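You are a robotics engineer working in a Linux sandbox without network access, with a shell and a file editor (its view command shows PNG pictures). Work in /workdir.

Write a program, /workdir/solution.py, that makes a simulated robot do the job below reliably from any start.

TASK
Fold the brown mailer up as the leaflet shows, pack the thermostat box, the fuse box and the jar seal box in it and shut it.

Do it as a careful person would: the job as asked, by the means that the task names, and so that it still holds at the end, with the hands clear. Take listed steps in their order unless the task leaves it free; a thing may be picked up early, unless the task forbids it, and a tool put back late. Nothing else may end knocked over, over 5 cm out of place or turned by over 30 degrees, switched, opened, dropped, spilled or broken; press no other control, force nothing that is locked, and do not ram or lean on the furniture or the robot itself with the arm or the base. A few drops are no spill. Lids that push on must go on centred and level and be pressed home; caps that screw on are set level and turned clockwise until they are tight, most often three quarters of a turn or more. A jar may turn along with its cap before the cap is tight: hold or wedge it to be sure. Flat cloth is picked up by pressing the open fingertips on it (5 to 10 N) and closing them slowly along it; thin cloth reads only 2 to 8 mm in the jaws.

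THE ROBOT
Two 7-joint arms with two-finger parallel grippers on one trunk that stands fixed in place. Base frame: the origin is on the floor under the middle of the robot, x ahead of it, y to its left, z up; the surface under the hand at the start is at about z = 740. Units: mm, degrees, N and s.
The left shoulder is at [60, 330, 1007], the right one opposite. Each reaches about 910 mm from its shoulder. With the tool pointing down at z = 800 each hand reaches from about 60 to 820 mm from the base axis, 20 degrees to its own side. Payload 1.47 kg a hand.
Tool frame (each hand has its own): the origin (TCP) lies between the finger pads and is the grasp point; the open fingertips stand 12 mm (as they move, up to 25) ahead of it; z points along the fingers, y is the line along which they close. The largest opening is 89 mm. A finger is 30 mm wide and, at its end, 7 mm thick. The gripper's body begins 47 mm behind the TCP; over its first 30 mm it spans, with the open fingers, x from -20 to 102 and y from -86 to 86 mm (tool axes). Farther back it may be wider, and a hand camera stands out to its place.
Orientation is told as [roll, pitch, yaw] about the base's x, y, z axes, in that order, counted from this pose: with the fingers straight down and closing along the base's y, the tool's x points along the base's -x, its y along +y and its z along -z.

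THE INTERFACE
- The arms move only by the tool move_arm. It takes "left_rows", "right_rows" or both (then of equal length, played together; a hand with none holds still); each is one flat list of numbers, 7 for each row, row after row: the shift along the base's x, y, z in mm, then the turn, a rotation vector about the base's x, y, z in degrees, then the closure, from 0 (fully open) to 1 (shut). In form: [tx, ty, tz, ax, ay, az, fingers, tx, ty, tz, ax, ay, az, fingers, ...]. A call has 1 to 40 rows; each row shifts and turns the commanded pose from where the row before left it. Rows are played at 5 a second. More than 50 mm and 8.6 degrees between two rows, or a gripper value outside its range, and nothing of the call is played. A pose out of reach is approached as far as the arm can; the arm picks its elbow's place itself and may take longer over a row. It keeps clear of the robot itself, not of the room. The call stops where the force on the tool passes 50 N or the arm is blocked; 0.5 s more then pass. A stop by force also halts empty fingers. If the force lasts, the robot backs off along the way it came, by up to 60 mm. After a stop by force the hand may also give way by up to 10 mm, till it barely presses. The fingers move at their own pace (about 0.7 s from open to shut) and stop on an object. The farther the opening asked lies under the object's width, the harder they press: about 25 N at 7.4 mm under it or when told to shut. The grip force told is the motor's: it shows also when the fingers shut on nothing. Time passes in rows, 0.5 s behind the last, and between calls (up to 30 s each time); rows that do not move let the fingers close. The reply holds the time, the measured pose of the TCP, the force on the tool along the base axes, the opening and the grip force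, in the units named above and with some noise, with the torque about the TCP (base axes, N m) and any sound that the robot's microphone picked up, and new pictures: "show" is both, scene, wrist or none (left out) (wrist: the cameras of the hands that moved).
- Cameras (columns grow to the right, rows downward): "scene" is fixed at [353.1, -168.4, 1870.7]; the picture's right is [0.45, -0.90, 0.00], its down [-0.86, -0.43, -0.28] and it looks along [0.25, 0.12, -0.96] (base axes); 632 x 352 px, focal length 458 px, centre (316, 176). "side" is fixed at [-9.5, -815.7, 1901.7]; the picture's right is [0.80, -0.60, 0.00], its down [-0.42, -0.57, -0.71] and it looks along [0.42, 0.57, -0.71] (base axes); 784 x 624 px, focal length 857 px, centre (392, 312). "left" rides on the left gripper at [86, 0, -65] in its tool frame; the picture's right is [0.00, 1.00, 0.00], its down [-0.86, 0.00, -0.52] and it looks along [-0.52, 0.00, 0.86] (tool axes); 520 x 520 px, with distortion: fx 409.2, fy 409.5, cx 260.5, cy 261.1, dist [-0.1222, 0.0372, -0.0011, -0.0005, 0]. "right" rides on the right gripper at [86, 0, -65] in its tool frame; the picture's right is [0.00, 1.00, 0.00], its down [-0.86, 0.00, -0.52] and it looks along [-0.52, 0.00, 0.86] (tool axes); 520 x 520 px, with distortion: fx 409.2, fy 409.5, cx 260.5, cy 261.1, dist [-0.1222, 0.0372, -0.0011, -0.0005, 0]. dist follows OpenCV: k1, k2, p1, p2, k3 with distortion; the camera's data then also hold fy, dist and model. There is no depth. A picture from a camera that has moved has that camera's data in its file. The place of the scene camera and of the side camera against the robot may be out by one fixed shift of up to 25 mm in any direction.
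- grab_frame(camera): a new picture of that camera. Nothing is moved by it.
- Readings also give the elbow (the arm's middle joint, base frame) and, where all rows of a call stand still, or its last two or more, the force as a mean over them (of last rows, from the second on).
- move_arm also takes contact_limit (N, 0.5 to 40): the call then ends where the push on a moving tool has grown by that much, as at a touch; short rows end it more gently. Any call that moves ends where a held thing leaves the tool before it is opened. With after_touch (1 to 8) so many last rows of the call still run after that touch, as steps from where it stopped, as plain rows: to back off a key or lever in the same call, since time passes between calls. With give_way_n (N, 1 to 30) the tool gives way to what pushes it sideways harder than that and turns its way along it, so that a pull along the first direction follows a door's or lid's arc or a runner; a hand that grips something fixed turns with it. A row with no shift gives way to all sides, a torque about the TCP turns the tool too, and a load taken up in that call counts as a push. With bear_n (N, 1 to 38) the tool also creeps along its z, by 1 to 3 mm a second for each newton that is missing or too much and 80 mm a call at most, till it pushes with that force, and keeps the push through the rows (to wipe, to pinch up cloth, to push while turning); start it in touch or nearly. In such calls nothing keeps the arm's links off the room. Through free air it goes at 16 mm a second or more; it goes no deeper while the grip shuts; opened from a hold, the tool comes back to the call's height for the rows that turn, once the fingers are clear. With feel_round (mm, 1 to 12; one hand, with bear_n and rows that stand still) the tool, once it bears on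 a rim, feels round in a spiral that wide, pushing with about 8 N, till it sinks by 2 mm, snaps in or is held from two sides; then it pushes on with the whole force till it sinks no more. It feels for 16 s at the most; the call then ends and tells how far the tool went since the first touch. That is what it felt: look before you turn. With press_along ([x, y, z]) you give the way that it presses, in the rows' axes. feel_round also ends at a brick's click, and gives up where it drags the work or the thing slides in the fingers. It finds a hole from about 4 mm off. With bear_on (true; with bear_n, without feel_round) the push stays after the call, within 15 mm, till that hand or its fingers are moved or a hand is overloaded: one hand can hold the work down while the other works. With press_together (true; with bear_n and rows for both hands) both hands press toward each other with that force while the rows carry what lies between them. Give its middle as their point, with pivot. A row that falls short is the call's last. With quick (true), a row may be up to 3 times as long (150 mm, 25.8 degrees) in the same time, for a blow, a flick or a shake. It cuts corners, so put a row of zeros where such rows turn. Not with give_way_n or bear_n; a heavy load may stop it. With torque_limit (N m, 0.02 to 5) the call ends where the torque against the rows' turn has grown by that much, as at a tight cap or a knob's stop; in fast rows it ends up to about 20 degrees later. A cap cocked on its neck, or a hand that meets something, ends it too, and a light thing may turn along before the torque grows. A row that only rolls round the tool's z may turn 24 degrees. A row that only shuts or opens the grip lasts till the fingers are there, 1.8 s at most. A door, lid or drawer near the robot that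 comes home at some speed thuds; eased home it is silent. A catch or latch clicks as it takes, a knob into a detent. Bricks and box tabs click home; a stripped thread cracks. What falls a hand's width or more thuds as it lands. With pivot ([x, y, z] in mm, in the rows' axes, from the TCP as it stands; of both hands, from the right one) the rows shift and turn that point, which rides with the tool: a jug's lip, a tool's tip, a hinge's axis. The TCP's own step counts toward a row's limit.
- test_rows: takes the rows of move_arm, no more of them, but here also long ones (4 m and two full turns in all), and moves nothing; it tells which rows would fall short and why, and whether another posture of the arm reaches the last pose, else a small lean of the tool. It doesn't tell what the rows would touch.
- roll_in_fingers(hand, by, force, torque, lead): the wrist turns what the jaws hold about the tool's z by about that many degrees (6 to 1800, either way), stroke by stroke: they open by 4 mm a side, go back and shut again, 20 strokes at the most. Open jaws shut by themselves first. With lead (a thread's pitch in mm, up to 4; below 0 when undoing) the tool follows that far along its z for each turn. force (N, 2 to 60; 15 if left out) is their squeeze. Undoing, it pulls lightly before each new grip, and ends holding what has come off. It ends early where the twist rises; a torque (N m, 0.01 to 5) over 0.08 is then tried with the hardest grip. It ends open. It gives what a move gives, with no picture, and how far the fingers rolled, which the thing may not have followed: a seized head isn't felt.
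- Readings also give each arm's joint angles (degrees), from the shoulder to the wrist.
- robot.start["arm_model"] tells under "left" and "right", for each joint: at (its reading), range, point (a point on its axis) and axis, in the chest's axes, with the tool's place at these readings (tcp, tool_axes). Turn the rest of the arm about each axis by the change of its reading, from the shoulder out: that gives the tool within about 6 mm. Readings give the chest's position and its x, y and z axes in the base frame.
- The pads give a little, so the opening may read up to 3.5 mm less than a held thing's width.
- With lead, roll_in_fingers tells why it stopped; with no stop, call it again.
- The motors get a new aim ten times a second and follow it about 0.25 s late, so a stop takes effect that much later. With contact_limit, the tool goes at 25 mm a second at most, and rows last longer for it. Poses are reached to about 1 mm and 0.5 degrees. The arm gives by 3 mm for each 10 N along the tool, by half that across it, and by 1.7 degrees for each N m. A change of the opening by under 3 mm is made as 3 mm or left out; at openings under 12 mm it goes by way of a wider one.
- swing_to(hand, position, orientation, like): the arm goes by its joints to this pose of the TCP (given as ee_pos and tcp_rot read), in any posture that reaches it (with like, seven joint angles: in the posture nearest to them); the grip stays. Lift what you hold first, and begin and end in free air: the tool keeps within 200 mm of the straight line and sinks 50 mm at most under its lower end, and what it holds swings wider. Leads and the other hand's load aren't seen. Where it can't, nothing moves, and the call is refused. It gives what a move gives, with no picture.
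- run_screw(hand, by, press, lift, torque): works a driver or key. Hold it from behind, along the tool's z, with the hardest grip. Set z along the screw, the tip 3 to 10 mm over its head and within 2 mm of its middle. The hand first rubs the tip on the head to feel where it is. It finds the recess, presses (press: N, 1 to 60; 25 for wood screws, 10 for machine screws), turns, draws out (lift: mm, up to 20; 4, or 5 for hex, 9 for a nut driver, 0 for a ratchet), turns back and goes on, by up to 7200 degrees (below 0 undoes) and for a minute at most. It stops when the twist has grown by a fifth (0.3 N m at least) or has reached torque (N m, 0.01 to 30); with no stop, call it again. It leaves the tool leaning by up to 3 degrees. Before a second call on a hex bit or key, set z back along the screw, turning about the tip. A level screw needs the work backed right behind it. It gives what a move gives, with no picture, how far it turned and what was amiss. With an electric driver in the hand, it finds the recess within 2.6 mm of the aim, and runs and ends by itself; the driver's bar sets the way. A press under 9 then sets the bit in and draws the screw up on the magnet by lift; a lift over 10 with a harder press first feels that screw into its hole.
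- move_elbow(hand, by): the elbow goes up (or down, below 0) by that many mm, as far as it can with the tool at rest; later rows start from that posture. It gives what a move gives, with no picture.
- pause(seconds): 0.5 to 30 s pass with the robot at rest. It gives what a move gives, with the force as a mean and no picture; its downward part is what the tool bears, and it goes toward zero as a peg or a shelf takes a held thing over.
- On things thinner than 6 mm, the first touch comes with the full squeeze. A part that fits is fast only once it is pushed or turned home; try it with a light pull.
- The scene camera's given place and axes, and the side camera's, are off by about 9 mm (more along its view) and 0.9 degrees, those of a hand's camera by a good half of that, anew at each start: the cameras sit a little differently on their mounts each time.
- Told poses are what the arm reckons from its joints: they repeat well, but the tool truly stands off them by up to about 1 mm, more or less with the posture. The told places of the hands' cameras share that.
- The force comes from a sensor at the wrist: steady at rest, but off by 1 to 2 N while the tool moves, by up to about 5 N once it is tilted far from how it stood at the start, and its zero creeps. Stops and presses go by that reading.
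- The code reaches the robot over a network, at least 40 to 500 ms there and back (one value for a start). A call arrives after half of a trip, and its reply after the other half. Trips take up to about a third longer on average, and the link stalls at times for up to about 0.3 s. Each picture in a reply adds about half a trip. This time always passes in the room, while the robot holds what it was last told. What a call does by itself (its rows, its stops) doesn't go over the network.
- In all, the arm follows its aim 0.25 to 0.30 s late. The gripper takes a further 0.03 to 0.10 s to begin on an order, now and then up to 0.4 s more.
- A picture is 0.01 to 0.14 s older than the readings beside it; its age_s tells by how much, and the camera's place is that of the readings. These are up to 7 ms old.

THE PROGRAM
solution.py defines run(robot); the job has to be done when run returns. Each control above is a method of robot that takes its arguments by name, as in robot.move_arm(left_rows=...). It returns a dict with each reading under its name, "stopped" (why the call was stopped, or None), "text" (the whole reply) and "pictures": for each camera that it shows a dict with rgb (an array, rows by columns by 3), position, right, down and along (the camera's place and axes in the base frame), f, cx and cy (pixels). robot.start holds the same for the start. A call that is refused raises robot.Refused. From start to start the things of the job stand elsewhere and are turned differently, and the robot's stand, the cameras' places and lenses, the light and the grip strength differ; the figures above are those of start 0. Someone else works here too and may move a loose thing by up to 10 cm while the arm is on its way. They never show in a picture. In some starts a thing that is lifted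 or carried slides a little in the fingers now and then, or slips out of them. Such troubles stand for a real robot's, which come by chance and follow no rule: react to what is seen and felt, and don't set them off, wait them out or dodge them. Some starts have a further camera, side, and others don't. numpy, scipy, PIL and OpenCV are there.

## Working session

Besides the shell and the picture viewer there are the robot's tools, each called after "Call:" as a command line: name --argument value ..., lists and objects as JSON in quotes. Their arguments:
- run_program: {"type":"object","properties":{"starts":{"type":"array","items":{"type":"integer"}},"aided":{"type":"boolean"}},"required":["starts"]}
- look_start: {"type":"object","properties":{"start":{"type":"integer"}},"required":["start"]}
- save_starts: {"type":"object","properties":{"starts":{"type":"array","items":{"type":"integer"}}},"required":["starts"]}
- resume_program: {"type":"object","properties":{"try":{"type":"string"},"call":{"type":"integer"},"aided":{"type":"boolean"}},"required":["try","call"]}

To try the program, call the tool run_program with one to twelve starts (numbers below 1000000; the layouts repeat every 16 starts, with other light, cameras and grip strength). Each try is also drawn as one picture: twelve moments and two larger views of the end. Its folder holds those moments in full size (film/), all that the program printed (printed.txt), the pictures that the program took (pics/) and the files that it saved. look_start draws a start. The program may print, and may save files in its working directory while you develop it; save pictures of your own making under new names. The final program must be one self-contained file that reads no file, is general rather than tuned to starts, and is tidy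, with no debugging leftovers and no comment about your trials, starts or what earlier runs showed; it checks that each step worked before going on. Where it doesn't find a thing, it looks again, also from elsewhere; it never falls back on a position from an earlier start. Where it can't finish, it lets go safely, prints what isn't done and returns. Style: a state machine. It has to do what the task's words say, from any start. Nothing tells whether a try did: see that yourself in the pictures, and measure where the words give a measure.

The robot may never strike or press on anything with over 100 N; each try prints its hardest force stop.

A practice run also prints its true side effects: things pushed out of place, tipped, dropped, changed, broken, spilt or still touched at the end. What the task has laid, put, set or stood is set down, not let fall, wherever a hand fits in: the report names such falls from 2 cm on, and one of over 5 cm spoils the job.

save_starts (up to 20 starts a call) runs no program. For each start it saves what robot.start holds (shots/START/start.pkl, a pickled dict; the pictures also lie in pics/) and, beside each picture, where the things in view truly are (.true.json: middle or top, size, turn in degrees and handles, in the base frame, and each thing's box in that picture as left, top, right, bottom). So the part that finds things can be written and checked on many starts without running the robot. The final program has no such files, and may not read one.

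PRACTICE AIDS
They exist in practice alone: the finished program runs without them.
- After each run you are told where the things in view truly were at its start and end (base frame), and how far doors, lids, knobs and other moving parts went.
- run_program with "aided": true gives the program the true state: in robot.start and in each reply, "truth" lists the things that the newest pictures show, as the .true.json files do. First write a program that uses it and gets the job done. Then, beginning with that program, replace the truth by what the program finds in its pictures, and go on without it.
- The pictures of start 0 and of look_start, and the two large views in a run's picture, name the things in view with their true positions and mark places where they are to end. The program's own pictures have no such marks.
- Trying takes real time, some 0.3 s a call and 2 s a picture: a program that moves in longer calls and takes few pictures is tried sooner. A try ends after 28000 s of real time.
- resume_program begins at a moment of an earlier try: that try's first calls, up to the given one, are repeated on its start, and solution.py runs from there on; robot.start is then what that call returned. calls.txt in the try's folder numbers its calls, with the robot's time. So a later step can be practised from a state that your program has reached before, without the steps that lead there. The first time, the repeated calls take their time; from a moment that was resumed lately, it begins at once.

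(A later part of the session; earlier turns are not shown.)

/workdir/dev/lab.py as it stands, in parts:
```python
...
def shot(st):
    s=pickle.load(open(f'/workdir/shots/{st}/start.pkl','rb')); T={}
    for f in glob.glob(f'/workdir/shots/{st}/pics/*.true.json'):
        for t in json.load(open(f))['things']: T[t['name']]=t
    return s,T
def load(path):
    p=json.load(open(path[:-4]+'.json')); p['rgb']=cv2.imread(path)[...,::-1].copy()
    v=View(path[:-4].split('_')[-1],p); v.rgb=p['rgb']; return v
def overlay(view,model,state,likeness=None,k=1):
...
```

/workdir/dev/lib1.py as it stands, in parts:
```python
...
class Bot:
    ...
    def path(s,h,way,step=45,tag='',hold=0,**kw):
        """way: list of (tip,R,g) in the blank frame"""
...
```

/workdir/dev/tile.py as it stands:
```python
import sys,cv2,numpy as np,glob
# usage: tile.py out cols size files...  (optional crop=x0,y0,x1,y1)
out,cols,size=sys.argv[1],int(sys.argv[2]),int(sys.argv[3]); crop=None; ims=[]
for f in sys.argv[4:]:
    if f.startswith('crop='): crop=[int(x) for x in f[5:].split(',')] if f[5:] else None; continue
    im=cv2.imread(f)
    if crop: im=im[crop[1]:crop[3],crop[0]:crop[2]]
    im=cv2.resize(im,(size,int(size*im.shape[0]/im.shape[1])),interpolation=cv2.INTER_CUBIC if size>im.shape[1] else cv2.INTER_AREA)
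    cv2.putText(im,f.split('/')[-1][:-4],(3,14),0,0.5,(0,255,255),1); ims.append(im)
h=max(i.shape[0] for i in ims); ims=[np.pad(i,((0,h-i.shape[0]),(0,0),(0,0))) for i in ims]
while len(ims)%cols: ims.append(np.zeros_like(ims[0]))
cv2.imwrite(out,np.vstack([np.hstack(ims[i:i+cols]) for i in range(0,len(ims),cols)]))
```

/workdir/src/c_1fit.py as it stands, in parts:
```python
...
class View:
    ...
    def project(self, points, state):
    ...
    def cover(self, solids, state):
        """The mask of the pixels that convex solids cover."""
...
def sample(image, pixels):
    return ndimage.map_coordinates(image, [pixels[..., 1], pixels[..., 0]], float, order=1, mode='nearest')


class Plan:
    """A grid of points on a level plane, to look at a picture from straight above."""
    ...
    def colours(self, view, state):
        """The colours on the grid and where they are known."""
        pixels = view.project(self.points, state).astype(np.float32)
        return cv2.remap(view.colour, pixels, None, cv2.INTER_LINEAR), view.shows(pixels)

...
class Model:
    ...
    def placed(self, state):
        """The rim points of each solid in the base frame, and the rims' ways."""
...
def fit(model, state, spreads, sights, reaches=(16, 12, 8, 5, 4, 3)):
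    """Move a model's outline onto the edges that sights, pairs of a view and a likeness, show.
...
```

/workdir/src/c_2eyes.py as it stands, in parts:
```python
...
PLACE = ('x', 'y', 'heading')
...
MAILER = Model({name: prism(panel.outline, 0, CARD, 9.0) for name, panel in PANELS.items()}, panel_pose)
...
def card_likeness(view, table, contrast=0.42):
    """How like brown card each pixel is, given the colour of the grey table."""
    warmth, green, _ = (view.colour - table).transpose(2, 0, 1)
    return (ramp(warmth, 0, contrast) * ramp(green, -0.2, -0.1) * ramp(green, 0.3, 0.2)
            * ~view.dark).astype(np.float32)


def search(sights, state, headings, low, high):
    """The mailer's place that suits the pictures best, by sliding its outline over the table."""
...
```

Call:
run_program --starts '[1,4,6,13]' --aided true

```text
start 1: the program ran to its end; ended at 50 s after 20 calls; force stops 0; side effects: none; picture: runs/049_start1/film.png
truly, at the start (base frame, mm): brown mailer middle [603.0, 178.0, 741.0], turned -85.0 degrees; thermostat box middle [866.0, -160.0, 758.0], turned -98.0 degrees; brown mailer inside top [607.0, 178.0, 743.0], turned -85.0 degrees; fuse box middle [787.0, -149.0, 758.0], turned -98.0 degrees; jar seal box middle [708.0, -138.0, 758.0], turned -98.0 degrees; brown mailer front wall middle [526.0, 172.0, 741.0], turned to 0.0 degrees (shut 90.0, open 0.0); brown mailer left front ear middle [518.0, 282.0, 741.0], turned to -0.0 degrees (shut 90.0, open 0.0); machine base middle [701.0, -700.0, 763.0], turned -90.0 degrees; yellow plug middle [630.0, -516.0, 746.0], turned 90.0 degrees; brown mailer right front ear middle [536.0, 61.0, 741.0], turned to -0.0 degrees (shut 90.0, open 0.0); brown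 mailer left outer wall middle [594.0, 300.0, 741.0], turned to -0.0 degrees (shut 90.0, open 0.0); yellow plug middle [630.0, -474.0, 746.0], turned 90.0 degrees; red plug middle [630.0, -884.0, 746.0], turned 90.0 degrees; brown mailer left wall top middle [591.0, 332.0, 741.0], turned to -0.0 degrees (shut 90.0, open 0.0); brown mailer left inner wall middle [588.0, 363.0, 741.0], turned to -0.0 degrees (shut 90.0, open 0.0); blue plug middle [630.0, -431.0, 746.0], turned 90.0 degrees
truly, at the end (base frame, mm): brown mailer middle [603.0, 178.0, 741.0], turned -85.0 degrees; thermostat box middle [866.0, -160.0, 758.0], turned -98.0 degrees; brown mailer inside top [607.0, 178.0, 743.0], turned -85.0 degrees; fuse box middle [787.0, -149.0, 758.0], turned -98.0 degrees; jar seal box middle [708.0, -138.0, 758.0], turned -98.0 degrees; yellow plug middle [630.0, -516.0, 746.0], turned 90.0 degrees; yellow plug middle [630.0, -474.0, 746.0], turned 90.0 degrees; brown mailer left inner wall middle [588.0, 363.0, 741.0], turned to -0.0 degrees (shut 90.0, open 0.0); brown mailer left front ear middle [518.0, 282.0, 741.0], turned to -0.0 degrees (shut 90.0, open 0.0); blue plug middle [630.0, -431.0, 746.0], turned 90.0 degrees; blue plug middle [630.0, -389.0, 746.0], turned 90.0 degrees; brown mailer left wall top middle [591.0, 332.0, 741.0], turned to -0.0 degrees (shut 90.0, open 0.0); brown mailer left outer wall middle [594.0, 300.0, 741.0], turned to -0.0 degrees (shut 90.0, open 0.0)
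truly, parts that move: brown mailer front wall turns from 90 (shut) to 0 (open) degrees: 0 at the start, 0 to 0 on the way, 0 at the end; brown mailer left front ear turns from 90 (shut) to 0 (open) degrees: -0 at the start, -0 to -0 on the way, -0 at the end; brown mailer right front ear turns from 90 (shut) to 0 (open) degrees: -0 at the start, -0 to -0 on the way, -0 at the end; brown mailer left outer wall turns from 90 (shut) to 0 (open) degrees: -0 at the start, -0 to -0 on the way, -0 at the end; brown mailer left wall top turns from 90 (shut) to 0 (open) degrees: -0 at the start, -0 to -0 on the way, -0 at the end; brown mailer left inner wall turns from 90 (shut) to 0 (open) degrees: -0 at the start, -0 to -0 on the way, -0 at the end; brown mailer left back ear turns from 90 (shut) to 0 (open) degrees: 0 at the start, 0 to 0 on the way, 0 at the end; brown mailer back wall turns from 90 (shut) to 0 (open) degrees: -0 at the start, -0 to -0 on the way, -0 at the end
left 20 [531.4 228.9 206.5] ['stopped', 'text', 'taken', 'truth', 'pictures'] [  32.3   -7.6  -19.4  131.2   -5.5   41.2 -143.8]
left 100 [599.4 188.6 226.1] ['stopped', 'text', 'taken', 'truth', 'pictures'] [ 30.9   5.6 -16.2 113.6  -0.2  46.1 -64.6]
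left 180 [650.3 251.2 237.1] ['stopped', 'text', 'taken', 'truth', 'pictures'] [ 28.7  12.9 -23.2 103.3   7.4  49.8   2.7]
right 330 [528.   97.3 196.8] ['stopped', 'text', 'taken', 'truth', 'pictures'] [ 28.7  16.7  15.1 109.1 -11.9  30.3 -99.1]
right 230 [617.1 109.3 233.3] ['stopped', 'text', 'taken', 'truth', 'pictures'] [ 39.1  28.5  -0.9  84.6   0.1  41.9 -11.6]
right 130 [621.5  15.6 208.6] ['stopped', 'text', 'taken', 'truth', 'pictures'] [ 48.7  20.8 -19.6 101.8  16.3  34.   70.3]
board [ 749.6 -158.3  284. ] ['stopped', 'text', 'taken', 'truth', 'pictures'] [ 24.1  27.9 -13.5  78.1   8.   49.7  -4.3]

start 4: the program ran to its end; ended at 37 s after 20 calls; force stops 0; side effects: none; picture: runs/049_start4/film.png
truly, at the start (base frame, mm): brown mailer middle [573.0, 161.0, 741.0], turned -99.0 degrees; thermostat box middle [598.0, -121.0, 758.0], turned 101.0 degrees; brown mailer inside top [577.0, 160.0, 743.0], turned -99.0 degrees; fuse box middle [677.0, -105.0, 758.0], turned 101.0 degrees; jar seal box middle [755.0, -89.0, 758.0], turned 101.0 degrees; brown mailer right inner wall middle [543.0, -23.0, 741.0], turned to -0.0 degrees (shut 90.0, open 0.0); brown mailer right wall top middle [548.0, 8.0, 741.0], turned to -0.0 degrees (shut 90.0, open 0.0); brown mailer right front ear middle [480.0, 63.0, 741.0], turned to -0.0 degrees (shut 90.0, open 0.0); brown mailer right outer wall middle [553.0, 40.0, 741.0], turned to -0.0 degrees (shut 90.0, open 0.0); brown mailer front wall middle [496.0, 173.0, 741.0], turned to 0.0 degrees (shut 90.0, open 0.0); brown mailer left front ear middle [515.0, 282.0, 741.0], turned to -0.0 degrees (shut 90.0, open 0.0); spares order board middle [682.0, -104.0, 745.0], turned 101.0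 degrees; brown mailer right back ear middle [631.0, 39.0, 741.0], turned to 0.0 degrees (shut 90.0, open 0.0); brown mailer left outer wall middle [592.0, 282.0, 741.0], turned to -0.0 degrees (shut 90.0, open 0.0); brown mailer left wall top middle [597.0, 314.0, 741.0], turned to -0.0 degrees (shut 90.0, open 0.0); brown mailer left inner wall middle [602.0, 345.0, 741.0], turned to -0.0 degrees (shut 90.0, open 0.0)
truly, at the end (base frame, mm): brown mailer middle [573.0, 161.0, 741.0], turned -99.0 degrees; thermostat box middle [598.0, -121.0, 758.0], turned 101.0 degrees; brown mailer inside top [577.0, 160.0, 743.0], turned -99.0 degrees; fuse box middle [677.0, -105.0, 758.0], turned 101.0 degrees; jar seal box middle [755.0, -89.0, 758.0], turned 101.0 degrees; yellow plug middle [580.0, -524.0, 746.0], turned 90.0 degrees; blue plug middle [580.0, -481.0, 746.0], turned 90.0 degrees; yellow plug middle [580.0, -566.0, 746.0], turned 90.0 degrees; blue plug middle [580.0, -439.0, 746.0], turned 90.0 degrees; brown mailer left front ear middle [515.0, 282.0, 741.0], turned to -0.0 degrees (shut 90.0, open 0.0); brown mailer left inner wall middle [602.0, 345.0, 741.0], turned to -0.0 degrees (shut 90.0, open 0.0); brown mailer left wall top middle [597.0, 314.0, 741.0], turned to -0.0 degrees (shut 90.0, open 0.0); yellow lead middle [669.0, -545.0, 743.0]; blue lead middle [669.0, -460.0, 743.0]; brown mailer left outer wall middle [592.0, 282.0, 741.0], turned to -0.0 degrees (shut 90.0, open 0.0)
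truly, parts that move: brown mailer right inner wall turns from 90 (shut) to 0 (open) degrees: -0 at the start, -0 to -0 on the way, -0 at the end; brown mailer right wall top turns from 90 (shut) to 0 (open) degrees: -0 at the start, -0 to -0 on the way, -0 at the end; brown mailer right front ear turns from 90 (shut) to 0 (open) degrees: -0 at the start, -0 to -0 on the way, -0 at the end; brown mailer right outer wall turns from 90 (shut) to 0 (open) degrees: -0 at the start, -0 to -0 on the way, -0 at the end; brown mailer front wall turns from 90 (shut) to 0 (open) degrees: 0 at the start, 0 to 0 on the way, 0 at the end; brown mailer left front ear turns from 90 (shut) to 0 (open) degrees: -0 at the start, -0 to -0 on the way, -0 at the end; brown mailer right back ear turns from 90 (shut) to 0 (open) degrees: 0 at the start, 0 to 0 on the way, 0 at the end; brown mailer left outer wall turns from 90 (shut) to 0 (open) degrees: -0 at the start, -0 to -0 on the way, -0 at the end
left 20 [516.1 202.3 206.9] ['stopped', 'text', 'taken', 'truth', 'pictures'] [  33.    -9.4  -16.6  132.9   -5.7   41.3 -139.9]
left 100 [584.  162.1 226.9] ['stopped', 'text', 'taken', 'truth', 'pictures'] [ 30.7   4.2 -12.6 114.9  -1.6  46.1 -60.8]
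left 180 [635.1 224.8 236.9] ['stopped', 'text', 'taken', 'truth', 'pictures'] [ 28.1  10.3 -19.1 106.1   4.7  49.    7. ]
right 330 [483.3  68.2 197. ] ['stopped', 'text', 'taken', 'truth', 'pictures'] [  89.4   10.   -46.4  121.4    8.5   27.2 -111.8]
right 230 [572.4  80.1 233.4] ['stopped', 'text', 'taken', 'truth', 'pictures'] [ 86.4  28.8 -56.4  98.9  34.9  42.4 -32.5]
right 130 [576.8 -13.5 208.4] ['stopped', 'text', 'taken', 'truth', 'pictures'] [ 97.3  31.9 -75.7 111.6  52.7  43.5  46.2]
board [ 640.5 -118.2  284. ] ['stopped', 'text', 'taken', 'truth', 'pictures'] [ 83.4  21.5 -71.9 104.   30.2  46.1 -19.3]

start 6: the program ran to its end; ended at 36 s after 17 calls; force stops 0; side effects: none; picture: runs/049_start6/film.png
truly, at the start (base frame, mm): brown mailer middle [574.0, 190.0, 741.0], turned -65.0 degrees; thermostat box middle [534.0, -219.0, 758.0], turned 122.0 degrees; brown mailer inside top [577.0, 191.0, 743.0], turned -65.0 degrees; fuse box middle [602.0, -176.0, 758.0], turned 122.0 degrees; jar seal box middle [670.0, -134.0, 758.0], turned 122.0 degrees; brown mailer left front ear middle [458.0, 258.0, 741.0], turned to -0.0 degrees (shut 90.0, open 0.0); brown mailer front wall middle [503.0, 157.0, 741.0], turned to 0.0 degrees (shut 90.0, open 0.0); spares order board middle [606.0, -174.0, 745.0], turned 122.0 degrees; brown mailer left outer wall middle [522.0, 301.0, 741.0], turned to -0.0 degrees (shut 90.0, open 0.0); brown mailer left wall top middle [509.0, 330.0, 741.0], turned to -0.0 degrees (shut 90.0, open 0.0); brown mailer left inner wall middle [495.0, 359.0, 741.0], turned to -0.0 degrees (shut 90.0, open 0.0); brown mailer left back ear middle [596.0, 323.0, 741.0], turned to 0.0 degrees (shut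 90.0, open 0.0); brown mailer right front ear middle [551.0, 57.0, 741.0], turned to -0.0 degrees (shut 90.0, open 0.0); brown mailer back wall middle [645.0, 223.0, 741.0], turned to -0.0 degrees (shut 90.0, open 0.0); brown mailer right outer wall middle [626.0, 79.0, 741.0], turned to -0.0 degrees (shut 90.0, open 0.0); brown mailer right inner wall middle [653.0, 21.0, 741.0], turned to -0.0 degrees (shut 90.0, open 0.0)
truly, at the end (base frame, mm): brown mailer middle [574.0, 190.0, 741.0], turned -65.0 degrees; thermostat box middle [534.0, -219.0, 758.0], turned 122.0 degrees; brown mailer inside top [577.0, 191.0, 743.0], turned -65.0 degrees; fuse box middle [602.0, -176.0, 758.0], turned 122.0 degrees; jar seal box middle [670.0, -134.0, 758.0], turned 122.0 degrees; brown mailer left inner wall middle [495.0, 359.0, 741.0], turned to -0.0 degrees (shut 90.0, open 0.0); yellow plug middle [580.0, -524.0, 746.0], turned 90.0 degrees; blue plug middle [580.0, -481.0, 746.0], turned 90.0 degrees; yellow plug middle [580.0, -566.0, 746.0], turned 90.0 degrees; blue plug middle [580.0, -439.0, 746.0], turned 90.0 degrees; brown mailer left wall top middle [509.0, 330.0, 741.0], turned to -0.0 degrees (shut 90.0, open 0.0); brown mailer left front ear middle [458.0, 258.0, 741.0], turned to -0.0 degrees (shut 90.0, open 0.0); brown mailer left outer wall middle [522.0, 301.0, 741.0], turned to -0.0 degrees (shut 90.0, open 0.0); brown mailer left back ear middle [596.0, 323.0, 741.0], turned to 0.0 degrees (shut 90.0, open 0.0); yellow lead middle [669.0, -545.0, 743.0]; blue lead middle [669.0, -460.0, 743.0]
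truly, parts that move: brown mailer left front ear turns from 90 (shut) to 0 (open) degrees: -0 at the start, -0 to -0 on the way, -0 at the end; brown mailer front wall turns from 90 (shut) to 0 (open) degrees: 0 at the start, 0 to 0 on the way, 0 at the end; brown mailer left outer wall turns from 90 (shut) to 0 (open) degrees: -0 at the start, -0 to -0 on the way, -0 at the end; brown mailer left wall top turns from 90 (shut) to 0 (open) degrees: -0 at the start, -0 to -0 on the way, -0 at the end; brown mailer left inner wall turns from 90 (shut) to 0 (open) degrees: -0 at the start, -0 to -0 on the way, -0 at the end; brown mailer left back ear turns from 90 (shut) to 0 (open) degrees: 0 at the start, 0 to 0 on the way, 0 at the end; brown mailer right front ear turns from 90 (shut) to 0 (open) degrees: -0 at the start, -0 to -0 on the way, -0 at the end; brown mailer back wall turns from 90 (shut) to 0 (open) degrees: -0 at the start, -0 to -0 on the way, -0 at the end
left 20 [477.6 250.7 206.2] ['stopped', 'text', 'taken', 'truth', 'pictures'] [  30.5  -19.6  -18.6  142.1  -11.1   41.9 -140.6]
left 100 [545.6 210.3 225.6] ['stopped', 'text', 'taken', 'truth', 'pictures'] [ 23.6  -5.1  -8.9 125.5  -3.3  44.7 -63.5]
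left 180 [596.4 272.9 237.1] ['stopped', 'text', 'taken', 'truth', 'pictures'] [ 17.1   1.8 -11.3 115.9   1.1  47.8   5.5]
right 330 [517.1 127.9 198. ] ['stopped', 'text', 'taken', 'truth', 'pictures'] [  84.9   24.6  -43.9  104.9   25.1   33.7 -120.6]
right 230 [606.6 139.7 233.6] ['stopped', 'text', 'taken', 'truth', 'pictures'] [ 78.2  44.3 -56.3  78.1  46.2  53.3 -32.9]
right 130 [611.1  46.4 207.3] ['stopped', 'text', 'taken', 'truth', 'pictures'] [ 87.1  44.2 -70.6  95.4  60.2  52.1  49.4]
board [ 565.  -186.8  284. ] ['stopped', 'text', 'taken', 'truth', 'pictures'] [ 122.3   25.3 -114.4  123.    35.3   46.7  -25. ]

start 13: the program ran to its end; ended at 50 s after 20 calls; force stops 0; side effects: none; picture: runs/049_start13/film.png
truly, at the start (base frame, mm): brown mailer middle [655.0, 239.0, 741.0], turned -91.0 degrees; thermostat box middle [724.0, -70.0, 758.0], turned -7.0 degrees; brown mailer inside top [659.0, 239.0, 743.0], turned -91.0 degrees; fuse box middle [715.0, -150.0, 758.0], turned -7.0 degrees; jar seal box middle [706.0, -229.0, 758.0], turned -7.0 degrees; brown mailer front wall middle [577.0, 241.0, 741.0], turned to 0.0 degrees (shut 90.0, open 0.0); brown mailer right front ear middle [575.0, 130.0, 741.0], turned to -0.0 degrees (shut 90.0, open 0.0); brown mailer left front ear middle [581.0, 352.0, 741.0], turned to -0.0 degrees (shut 90.0, open 0.0); brown mailer right outer wall middle [652.0, 117.0, 741.0], turned to -0.0 degrees (shut 90.0, open 0.0); brown mailer right wall top middle [651.0, 84.0, 741.0], turned to -0.0 degrees (shut 90.0, open 0.0); brown mailer left outer wall middle [658.0, 362.0, 741.0], turned to -0.0 degrees (shut 90.0, open 0.0); brown mailer right inner wall middle [650.0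, 53.0, 741.0], turned to -0.0 degrees (shut 90.0, open 0.0); brown mailer left wall top middle [659.0, 394.0, 741.0], turned to -0.0 degrees (shut 90.0, open 0.0); brown mailer back wall middle [733.0, 237.0, 741.0], turned to -0.0 degrees (shut 90.0, open 0.0); yellow plug middle [680.0, -566.0, 746.0], turned 90.0 degrees; brown mailer right back ear middle [728.0, 126.0, 741.0], turned to 0.0 degrees (shut 90.0, open 0.0)
truly, at the end (base frame, mm): brown mailer middle [655.0, 239.0, 741.0], turned -91.0 degrees; thermostat box middle [724.0, -70.0, 758.0], turned -7.0 degrees; brown mailer inside top [659.0, 239.0, 743.0], turned -91.0 degrees; fuse box middle [715.0, -150.0, 758.0], turned -7.0 degrees; jar seal box middle [706.0, -229.0, 758.0], turned -7.0 degrees; brown mailer left front ear middle [581.0, 352.0, 741.0], turned to -0.0 degrees (shut 90.0, open 0.0); brown mailer left inner wall middle [659.0, 425.0, 741.0], turned to -0.0 degrees (shut 90.0, open 0.0); brown mailer left wall top middle [659.0, 394.0, 741.0], turned to -0.0 degrees (shut 90.0, open 0.0); brown mailer left outer wall middle [658.0, 362.0, 741.0], turned to -0.0 degrees (shut 90.0, open 0.0); brown mailer front wall middle [577.0, 241.0, 741.0], turned to 0.0 degrees (shut 90.0, open 0.0)
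truly, parts that move: brown mailer front wall turns from 90 (shut) to 0 (open) degrees: 0 at the start, 0 to 0 on the way, 0 at the end; brown mailer right front ear turns from 90 (shut) to 0 (open) degrees: -0 at the start, -0 to -0 on the way, -0 at the end; brown mailer left front ear turns from 90 (shut) to 0 (open) degrees: -0 at the start, -0 to -0 on the way, -0 at the end; brown mailer right outer wall turns from 90 (shut) to 0 (open) degrees: -0 at the start, -0 to -0 on the way, -0 at the end; brown mailer right wall top turns from 90 (shut) to 0 (open) degrees: -0 at the start, -0 to -0 on the way, -0 at the end; brown mailer left outer wall turns from 90 (shut) to 0 (open) degrees: -0 at the start, -0 to -0 on the way, -0 at the end; brown mailer right inner wall turns from 90 (shut) to 0 (open) degrees: -0 at the start, -0 to -0 on the way, -0 at the end; brown mailer left wall top turns from 90 (shut) to 0 (open) degrees: -0 at the start, -0 to -0 on the way, -0 at the end
left 20 [589.4 279.3 205.8] ['stopped', 'text', 'taken', 'truth', 'pictures'] [ 105.2  -19.2  -94.2  119.6  -28.8   47.1 -134.2]
left 100 [657.5 238.7 224.5] ['stopped', 'text', 'taken', 'truth', 'pictures'] [ 141.1  -23.3 -124.   101.1  -27.7   53.   -53.1]
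left 180 [708.1 301.1 237.2] ['stopped', 'text', 'taken', 'truth', 'pictures'] [ 151.2  -27.8 -140.1   87.4  -21.9   57.    15.5]
right 330 [575.  151.3 197.3] ['stopped', 'text', 'taken', 'truth', 'pictures'] [ 35.9  29.9   9.4  88.8 -11.1  37.4 -99.5]
right 230 [664.2 163.2 233.4] ['stopped', 'text', 'taken', 'truth', 'pictures'] [ 42.4  47.7  -6.3  53.4   5.7  54.3 -13.5]
right 130 [668.7  69.7 208. ] ['stopped', 'text', 'taken', 'truth', 'pictures'] [ 51.1  36.3 -25.1  79.8  24.4  43.4  69.3]
board [ 677.9 -159.9  284. ] ['stopped', 'text', 'taken', 'truth', 'pictures'] [ 35.5  13.7 -22.3  98.8   7.8  43.8  -4.8]
```

```bash
cd /workdir; ls runs/049_start4/pics/*.png; python3 dev/tile.py v/a.png 4 400 $(ls runs/049_start4/pics/*.png | grep -v '/000_')
```

```text
runs/049_start4/pics/000_left.png
runs/049_start4/pics/000_right.png
runs/049_start4/pics/000_scene.png
runs/049_start4/pics/000_side.png
runs/049_start4/pics/002_left.png
runs/049_start4/pics/006_left.png
runs/049_start4/pics/008_left.png
runs/049_start4/pics/012_right.png
runs/049_start4/pics/016_right.png
runs/049_start4/pics/019_right.png
runs/049_start4/pics/022_right.png
runs/049_start4/pics/025_scene.png
```

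View /workdir/v/a.png

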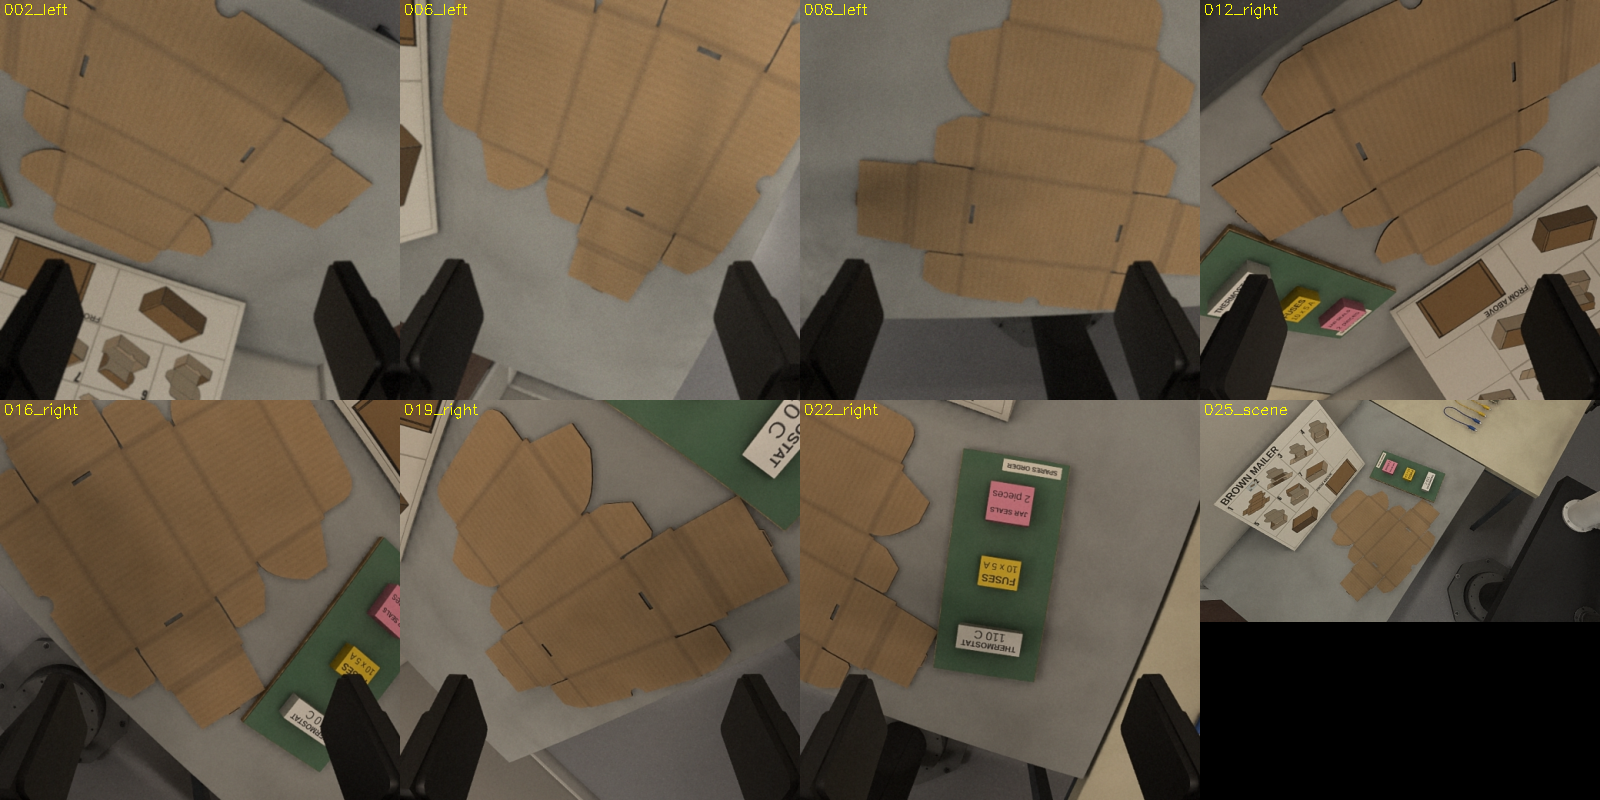

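```bash
cd /workdir; cat > v/cal.py <<'EOF'
import sys,time; sys.path.insert(0,'dev')
from lab import *
def tone(views,state):
    ins,out=[],[]
    for v in views:
        m=v.cover(MAILER.placed(state)[0],state)
        ring=(cv2.dilate(m,np.ones((41,41),np.uint8))>m)&~v.hidden
        ins.append(v.colour[(m>0)&~v.hidden]); out.append(v.colour[ring])
    a,b=np.median(np.vstack(ins),0),np.vstack(out)
    b=np.median(b[b[:,0]<a[0]-0.2],0)
    return b,a[0]-b[0]
def calib(run,verbose=True):
    st=int(run.split('start')[1]); r,T=shot(st%16)
    files=sorted(f for f in glob.glob(f'runs/{run}/pics/*.png') if '/000_' not in f)
    views=[load(f) for f in files]
    v=views[-1]; state=dict(x=600,y=180,z=740,heading=0)
    col,known=Plan((450,-100),(900,500),740,8.).colours(v,state)
    table=np.percentile(col[known],35,axis=0); table[1]=np.median(col[known][:,1])
    like=card_likeness(v,table)
    s=search([(v,like)],state,np.arange(-180,180,6.),(250,-400),(1100,800))
    s,share=fit(MAILER,s,dict(x=20,y=20,heading=8),[(v,like)],(8,6,4,3))
    tones={c:tone([w for w in views if w.camera==c],s) for c in ('left','right','scene')}
    sights=[(w,card_likeness(w,*tones[w.camera])) for w in views]
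    t0=time.time()
    s=search(sights[:-1],s,s['heading']+np.arange(-2,3,2.),(s['x']-330,s['y']-330),(s['x']+330,s['y']+330))
    sp=dict(x=20,y=20,z=3,heading=3)
    for c in ('left','right'): sp.update({(c,i):4 if i<3 else 0.5 for i in range(6)})
    s,share=fit(MAILER,s,sp,sights[:-1])
    s2,share2=fit(MAILER,s,{('scene',i):15 if i<3 else 0.7 for i in range(6)},sights[-1:],(20,14,8,5,4,3))
    m=T['brown mailer']
    if verbose:
        print(run,np.array([s['x']-m['centre'][0],s['y']-m['centre'][1],s['z']-740,s['heading']-m['yaw']-90]),round(share,2),round(share2,2),round(time.time()-t0,2),{c:round(float(t[1]),2) for c,t in tones.items()})
        for c in tones: print('   ',c,np.round([s2[c,i] for i in range(6)],2).tolist())
    return s2,sights,tones,T
if __name__=='__main__':
    for run in ['049_start1','049_start6','049_start13','049_start4']: s,sights,_,_=calib(run)
    out=[overlay(v,MAILER,s,l) for v,l in sights[:6]]
    cv2.imwrite('v/a.png',np.vstack([np.hstack(out[:3]),np.hstack(out[3:])]))
EOF
python3 v/cal.py
```

```text
049_start1 [ 0.6 -1.3  0.3 -0.3] 0.95 0.98 0.42 {'left': 0.43, 'right': 0.43, 'scene': 0.44}
    left [-6.49, 3.24, 0.1, 0.2, -0.07, -0.13]
    right [-1.4, -2.61, -7.32, 0.07, -0.49, 0.02]
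    scene [6.18, 6.47, 14.76, -0.11, 0.21, -0.33]
049_start6 [ 0.5 -0.9 -1.8 -0. ] 0.95 0.98 0.42 {'left': 0.43, 'right': 0.43, 'scene': 0.43}
    left [0.53, -1.01, -5.55, 0.09, -0.06, -0.23]
    right [0.95, 0.87, 9.98, 0.49, 0.43, -0.04]
    scene [9.07, 3.71, 5.66, -0.11, 0.36, -0.35]
049_start13 [-2.4  0.1  1.6 -0.6] 0.96 0.98 0.39 {'left': 0.44, 'right': 0.43, 'scene': 0.43}
    left [-0.94, 6.19, -2.09, 0.17, -0.24, 0.18]
    right [-1.06, 0.3, 2.66, -0.64, 0.13, 0.1]
    scene [9.44, -8.48, -18.77, 0.94, 0.43, -0.2]
049_start4 [-0.9  0.5  2.7 -0.2] 0.96 0.98 0.38 {'left': 0.43, 'right': 0.43, 'scene': 0.43}
    left [0.69, 4.75, -6.18, 0.35, -0.27, -0.13]
    right [-2.28, -1.29, -2.15, -0.57, 0.48, 0.04]
    scene [0.5, 1.74, 4.54, 0.03, 0.28, 0.08]
```

View /workdir/v/a.png

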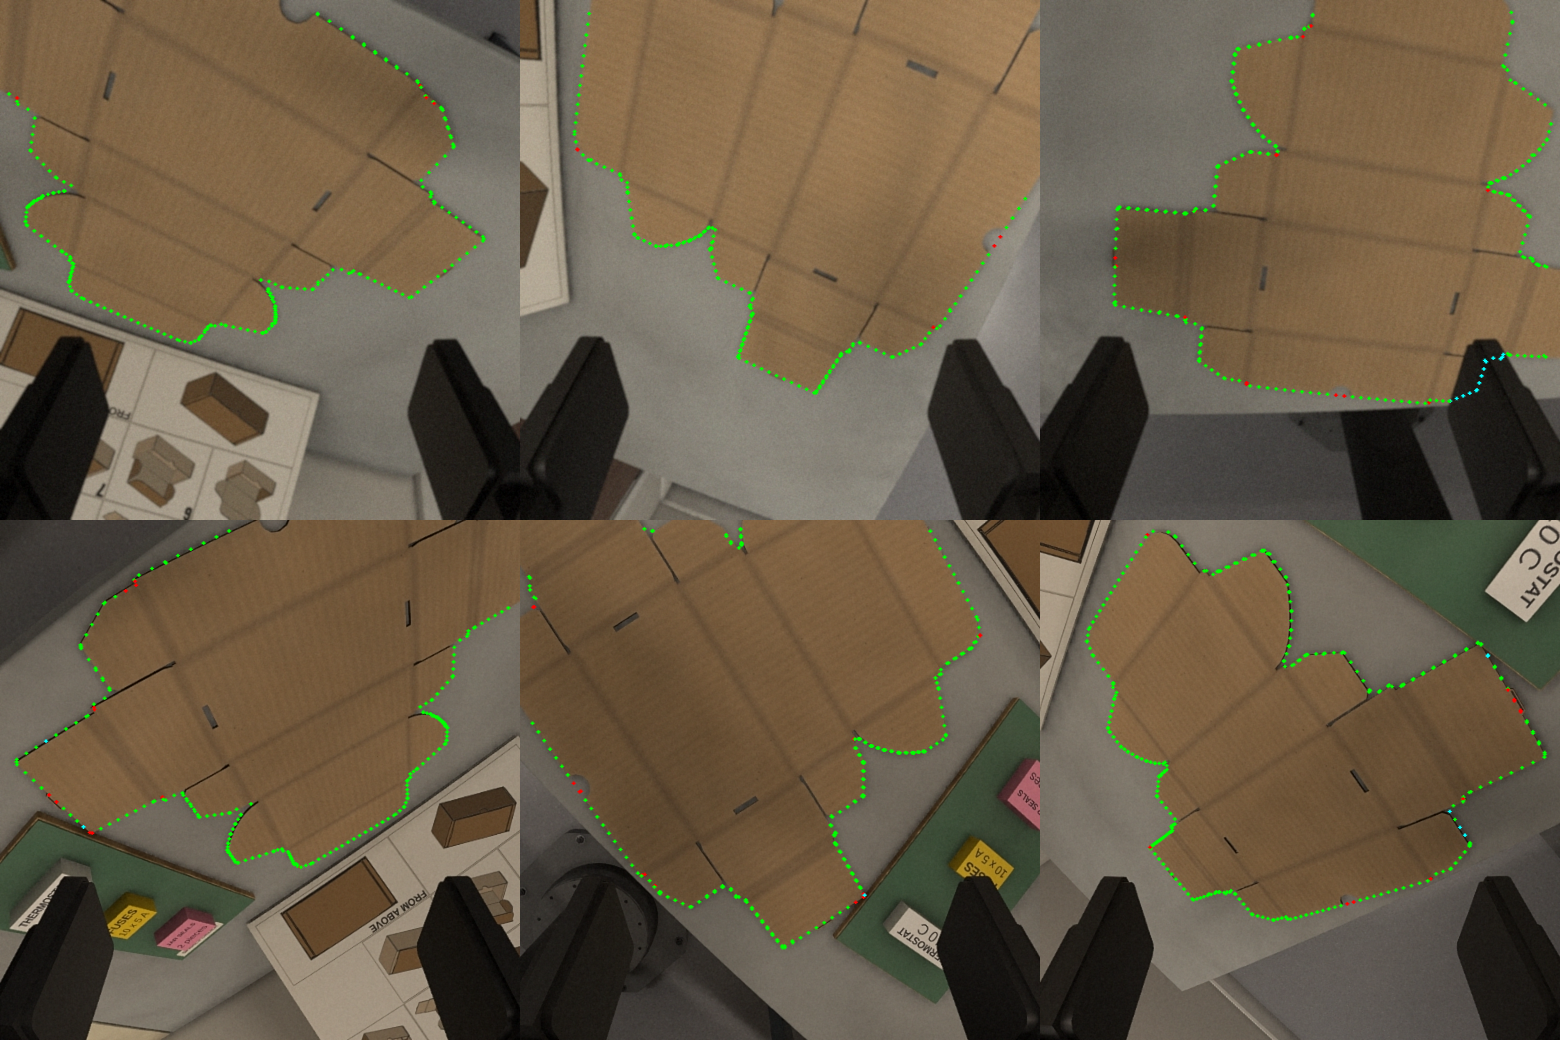

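```bash
cd /workdir; sed -i "s/sp=dict(x=20,y=20,z=3,heading=3)/sp=dict(x=20,y=20,heading=3)/" v/cal.py; cat > v/t.py <<'EOF'
import sys; sys.path.insert(0,'v')
from cal import *
for run in ['049_start1','049_start6','049_start13','049_start4']:
    s,sights,tones,T=calib(run)
    m=T['brown mailer']; print('    true',m['centre'],m['yaw'], T['brown mailer front wall']['centre'])
    for v,l in sights[:6]+sights[-1:]:
        q,sh=fit(MAILER,s,dict(x=20,y=20,heading=5),[(v,l)],(6,4,3))
        print('      ',v.camera,np.array([q[k]-s[k] for k in PLACE]),round(sh,2),end='')
    print()
EOF
python3 v/t.py
```

```text
049_start1 [ 0.7 -1.3  0.  -0.3] 0.95 0.98 0.36 {'left': 0.43, 'right': 0.43, 'scene': 0.44}
    left [-6.54, 3.12, 0.41, 0.2, -0.06, -0.15]
    right [-1.44, -2.75, -7.06, 0.07, -0.49, 0.01]
    scene [6.16, 6.41, 15.12, -0.11, 0.21, -0.34]
    true [603.0, 178.0, 741.0] -85.0 [526.0, 172.0, 741.0]
       left [-0.1 -0.1 -0. ] 0.95       left [ 0.1 -0.3  0. ] 0.97       left [-0.1 -0.1  0. ] 0.95       right [ 0.2 -0.2  0. ] 0.96       right [ 0.2  0.3 -0.1] 0.96       right [-0.  0.  0.] 0.95       scene [ 0.  0. -0.] 0.98
049_start6 [-0.1 -1.   0.  -0.2] 0.95 0.98 0.39 {'left': 0.43, 'right': 0.43, 'scene': 0.43}
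    left [1.08, -0.12, -7.13, 0.09, -0.15, -0.13]
    right [0.99, 2.04, 8.54, 0.5, 0.4, 0.04]
    scene [8.91, 4.21, 3.9, -0.11, 0.35, -0.25]
    true [574.0, 190.0, 741.0] -65.0 [503.0, 157.0, 741.0]
       left [-0.2  0.2 -0.1] 0.93       left [-0.   0.2  0. ] 0.97       left [0.1 0.1 0. ] 0.96       right [ 0.1 -0.7 -0. ] 0.97       right [ 0.2  0.1 -0. ] 0.97       right [-0.2 -0.2  0.1] 0.95       scene [-0.  0. -0.] 0.98
049_start13 [-1.9  0.3  0.  -0.6] 0.97 0.98 0.39 {'left': 0.44, 'right': 0.43, 'scene': 0.43}
    left [-1.68, 5.25, -0.73, 0.15, -0.13, 0.15]
    right [-1.0, -0.62, 4.03, -0.64, 0.13, 0.07]
    scene [9.82, -8.67, -17.23, 0.93, 0.43, -0.24]
    true [655.0, 239.0, 741.0] -91.0 [577.0, 241.0, 741.0]
       left [ 0.4 -0.3  0. ] 0.98       left [-0.1 -0.6 -0. ] 0.97       left [ 0.1 -0.5  0.1] 0.95       right [-0.1  0.1  0. ] 0.96       right [ 0.1  0.4 -0. ] 0.95       right [-0.3  0.1  0. ] 0.95       scene [-0.  0. -0.] 0.98
049_start4 [-0.   0.8  0.  -0.1] 0.96 0.98 0.4 {'left': 0.43, 'right': 0.43, 'scene': 0.43}
    left [-0.46, 2.91, -3.89, 0.27, -0.11, -0.21]
    right [-2.26, -2.65, 0.1, -0.54, 0.49, -0.01]
    scene [-0.0, 2.17, 7.09, 0.02, 0.24, 0.03]
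    true [573.0, 161.0, 741.0] -99.0 [496.0, 173.0, 741.0]
       left [ 0.4 -0.6  0. ] 0.97       left [-0.3 -0.9 -0. ] 0.98       left [ 0.  -0.6  0.1] 0.95       right [0.2 0.4 0. ] 0.95       right [-0.   0.3  0. ] 0.92       right [-0.3  0.1 -0. ] 0.96       scene [ 0. -0.  0.] 0.98
```

```bash
cd /workdir; cat > v/t.py <<'EOF'
import sys; sys.path.insert(0,'v')
from cal import *
EDGES=[450,500,490,535,450,495,440,455,505,455,455,450,425,515,435,485]
def edge(sights,s):
    plan=Plan((s['x']-260,s['y']-200),(s['x']-20,s['y']+260),740,1.0); out=[]
    for v,l in sights:
        px=v.project(plan.points,s)
        col,known=plan.colours(v,s)
        card=cv2.dilate(v.cover(MAILER.placed(s)[0],s),np.ones((9,9),np.uint8))
        ok=known&(sample(card,px)<0.1)
        b=col[...,2]; rise=b[:,4:]-b[:,:-4]; ok=ok[:,4:]&ok[:,:-4]
        n=ok.sum(0); prof=np.ma.median(np.ma.array(rise,mask=~ok),axis=0).filled(0)*(n>40)
        pk=[(round(plan.low[0]+i+2,1),round(float(prof[i]),2),int(n[i])) for i in range(1,len(prof)-1) if abs(prof[i])>0.07 and abs(prof[i])==np.abs(prof[max(i-4,0):i+5]).max()]
        print('   ',v.camera,round(v.position[0]),[tuple(map(float,p)) for p in pk[::-1][:3]])
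for run in ['049_start1','049_start6','049_start13','049_start4']:
    s,sights,tones,T=calib(run,False); print(run,EDGES[int(run[9:])])
    edge(sights[:6]+sights[-1:],s)
EOF
python3 v/t.py
```

```text
049_start1 500
    left 434 [(495.7, 0.37, 59.0), (489.7, 0.23, 67.0)]
    left 594 [(497.7, 0.17, 126.0)]
    left 714 [(495.7, 0.11, 211.0)]
    right 430 [(496.7, 0.65, 80.0), (489.7, 0.24, 153.0)]
    right 640 [(497.7, 0.65, 99.0)]
    right 650 [(496.7, 0.36, 190.0)]
    scene 445 [(494.7, 0.54, 208.0), (420.7, -0.1, 460.0)]
049_start6 440
    left 379 [(445.9, 0.31, 109.0)]
    left 540 [(446.9, 0.17, 214.0)]
    left 660 [(446.9, 0.4, 299.0)]
    right 419 []
    right 631 [(446.9, 0.57, 198.0)]
    right 641 [(446.9, 0.17, 223.0)]
    scene 450 [(444.9, 0.29, 231.0)]
049_start13 515
    left 491 [(545.1, 0.4, 83.0)]
    left 651 [(546.1, 0.22, 138.0)]
    left 772 [(545.1, 0.25, 208.0)]
    right 476 [(544.1, 0.79, 50.0)]
    right 687 [(544.1, 0.6, 80.0)]
    right 697 [(545.1, 0.39, 193.0)]
    scene 438 [(544.1, 0.48, 189.0), (451.1, -0.07, 460.0)]
049_start4 450
    left 418 [(445.0, 0.39, 76.0)]
    left 579 []
    left 698 [(447.0, 0.32, 391.0)]
    right 385 [(446.0, 0.35, 130.0), (439.0, 0.09, 111.0)]
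    right 595 [(446.0, 0.64, 233.0)]
    right 606 [(447.0, 0.18, 385.0)]
    scene 465 [(445.0, 0.45, 317.0), (408.0, -0.08, 389.0)]
```

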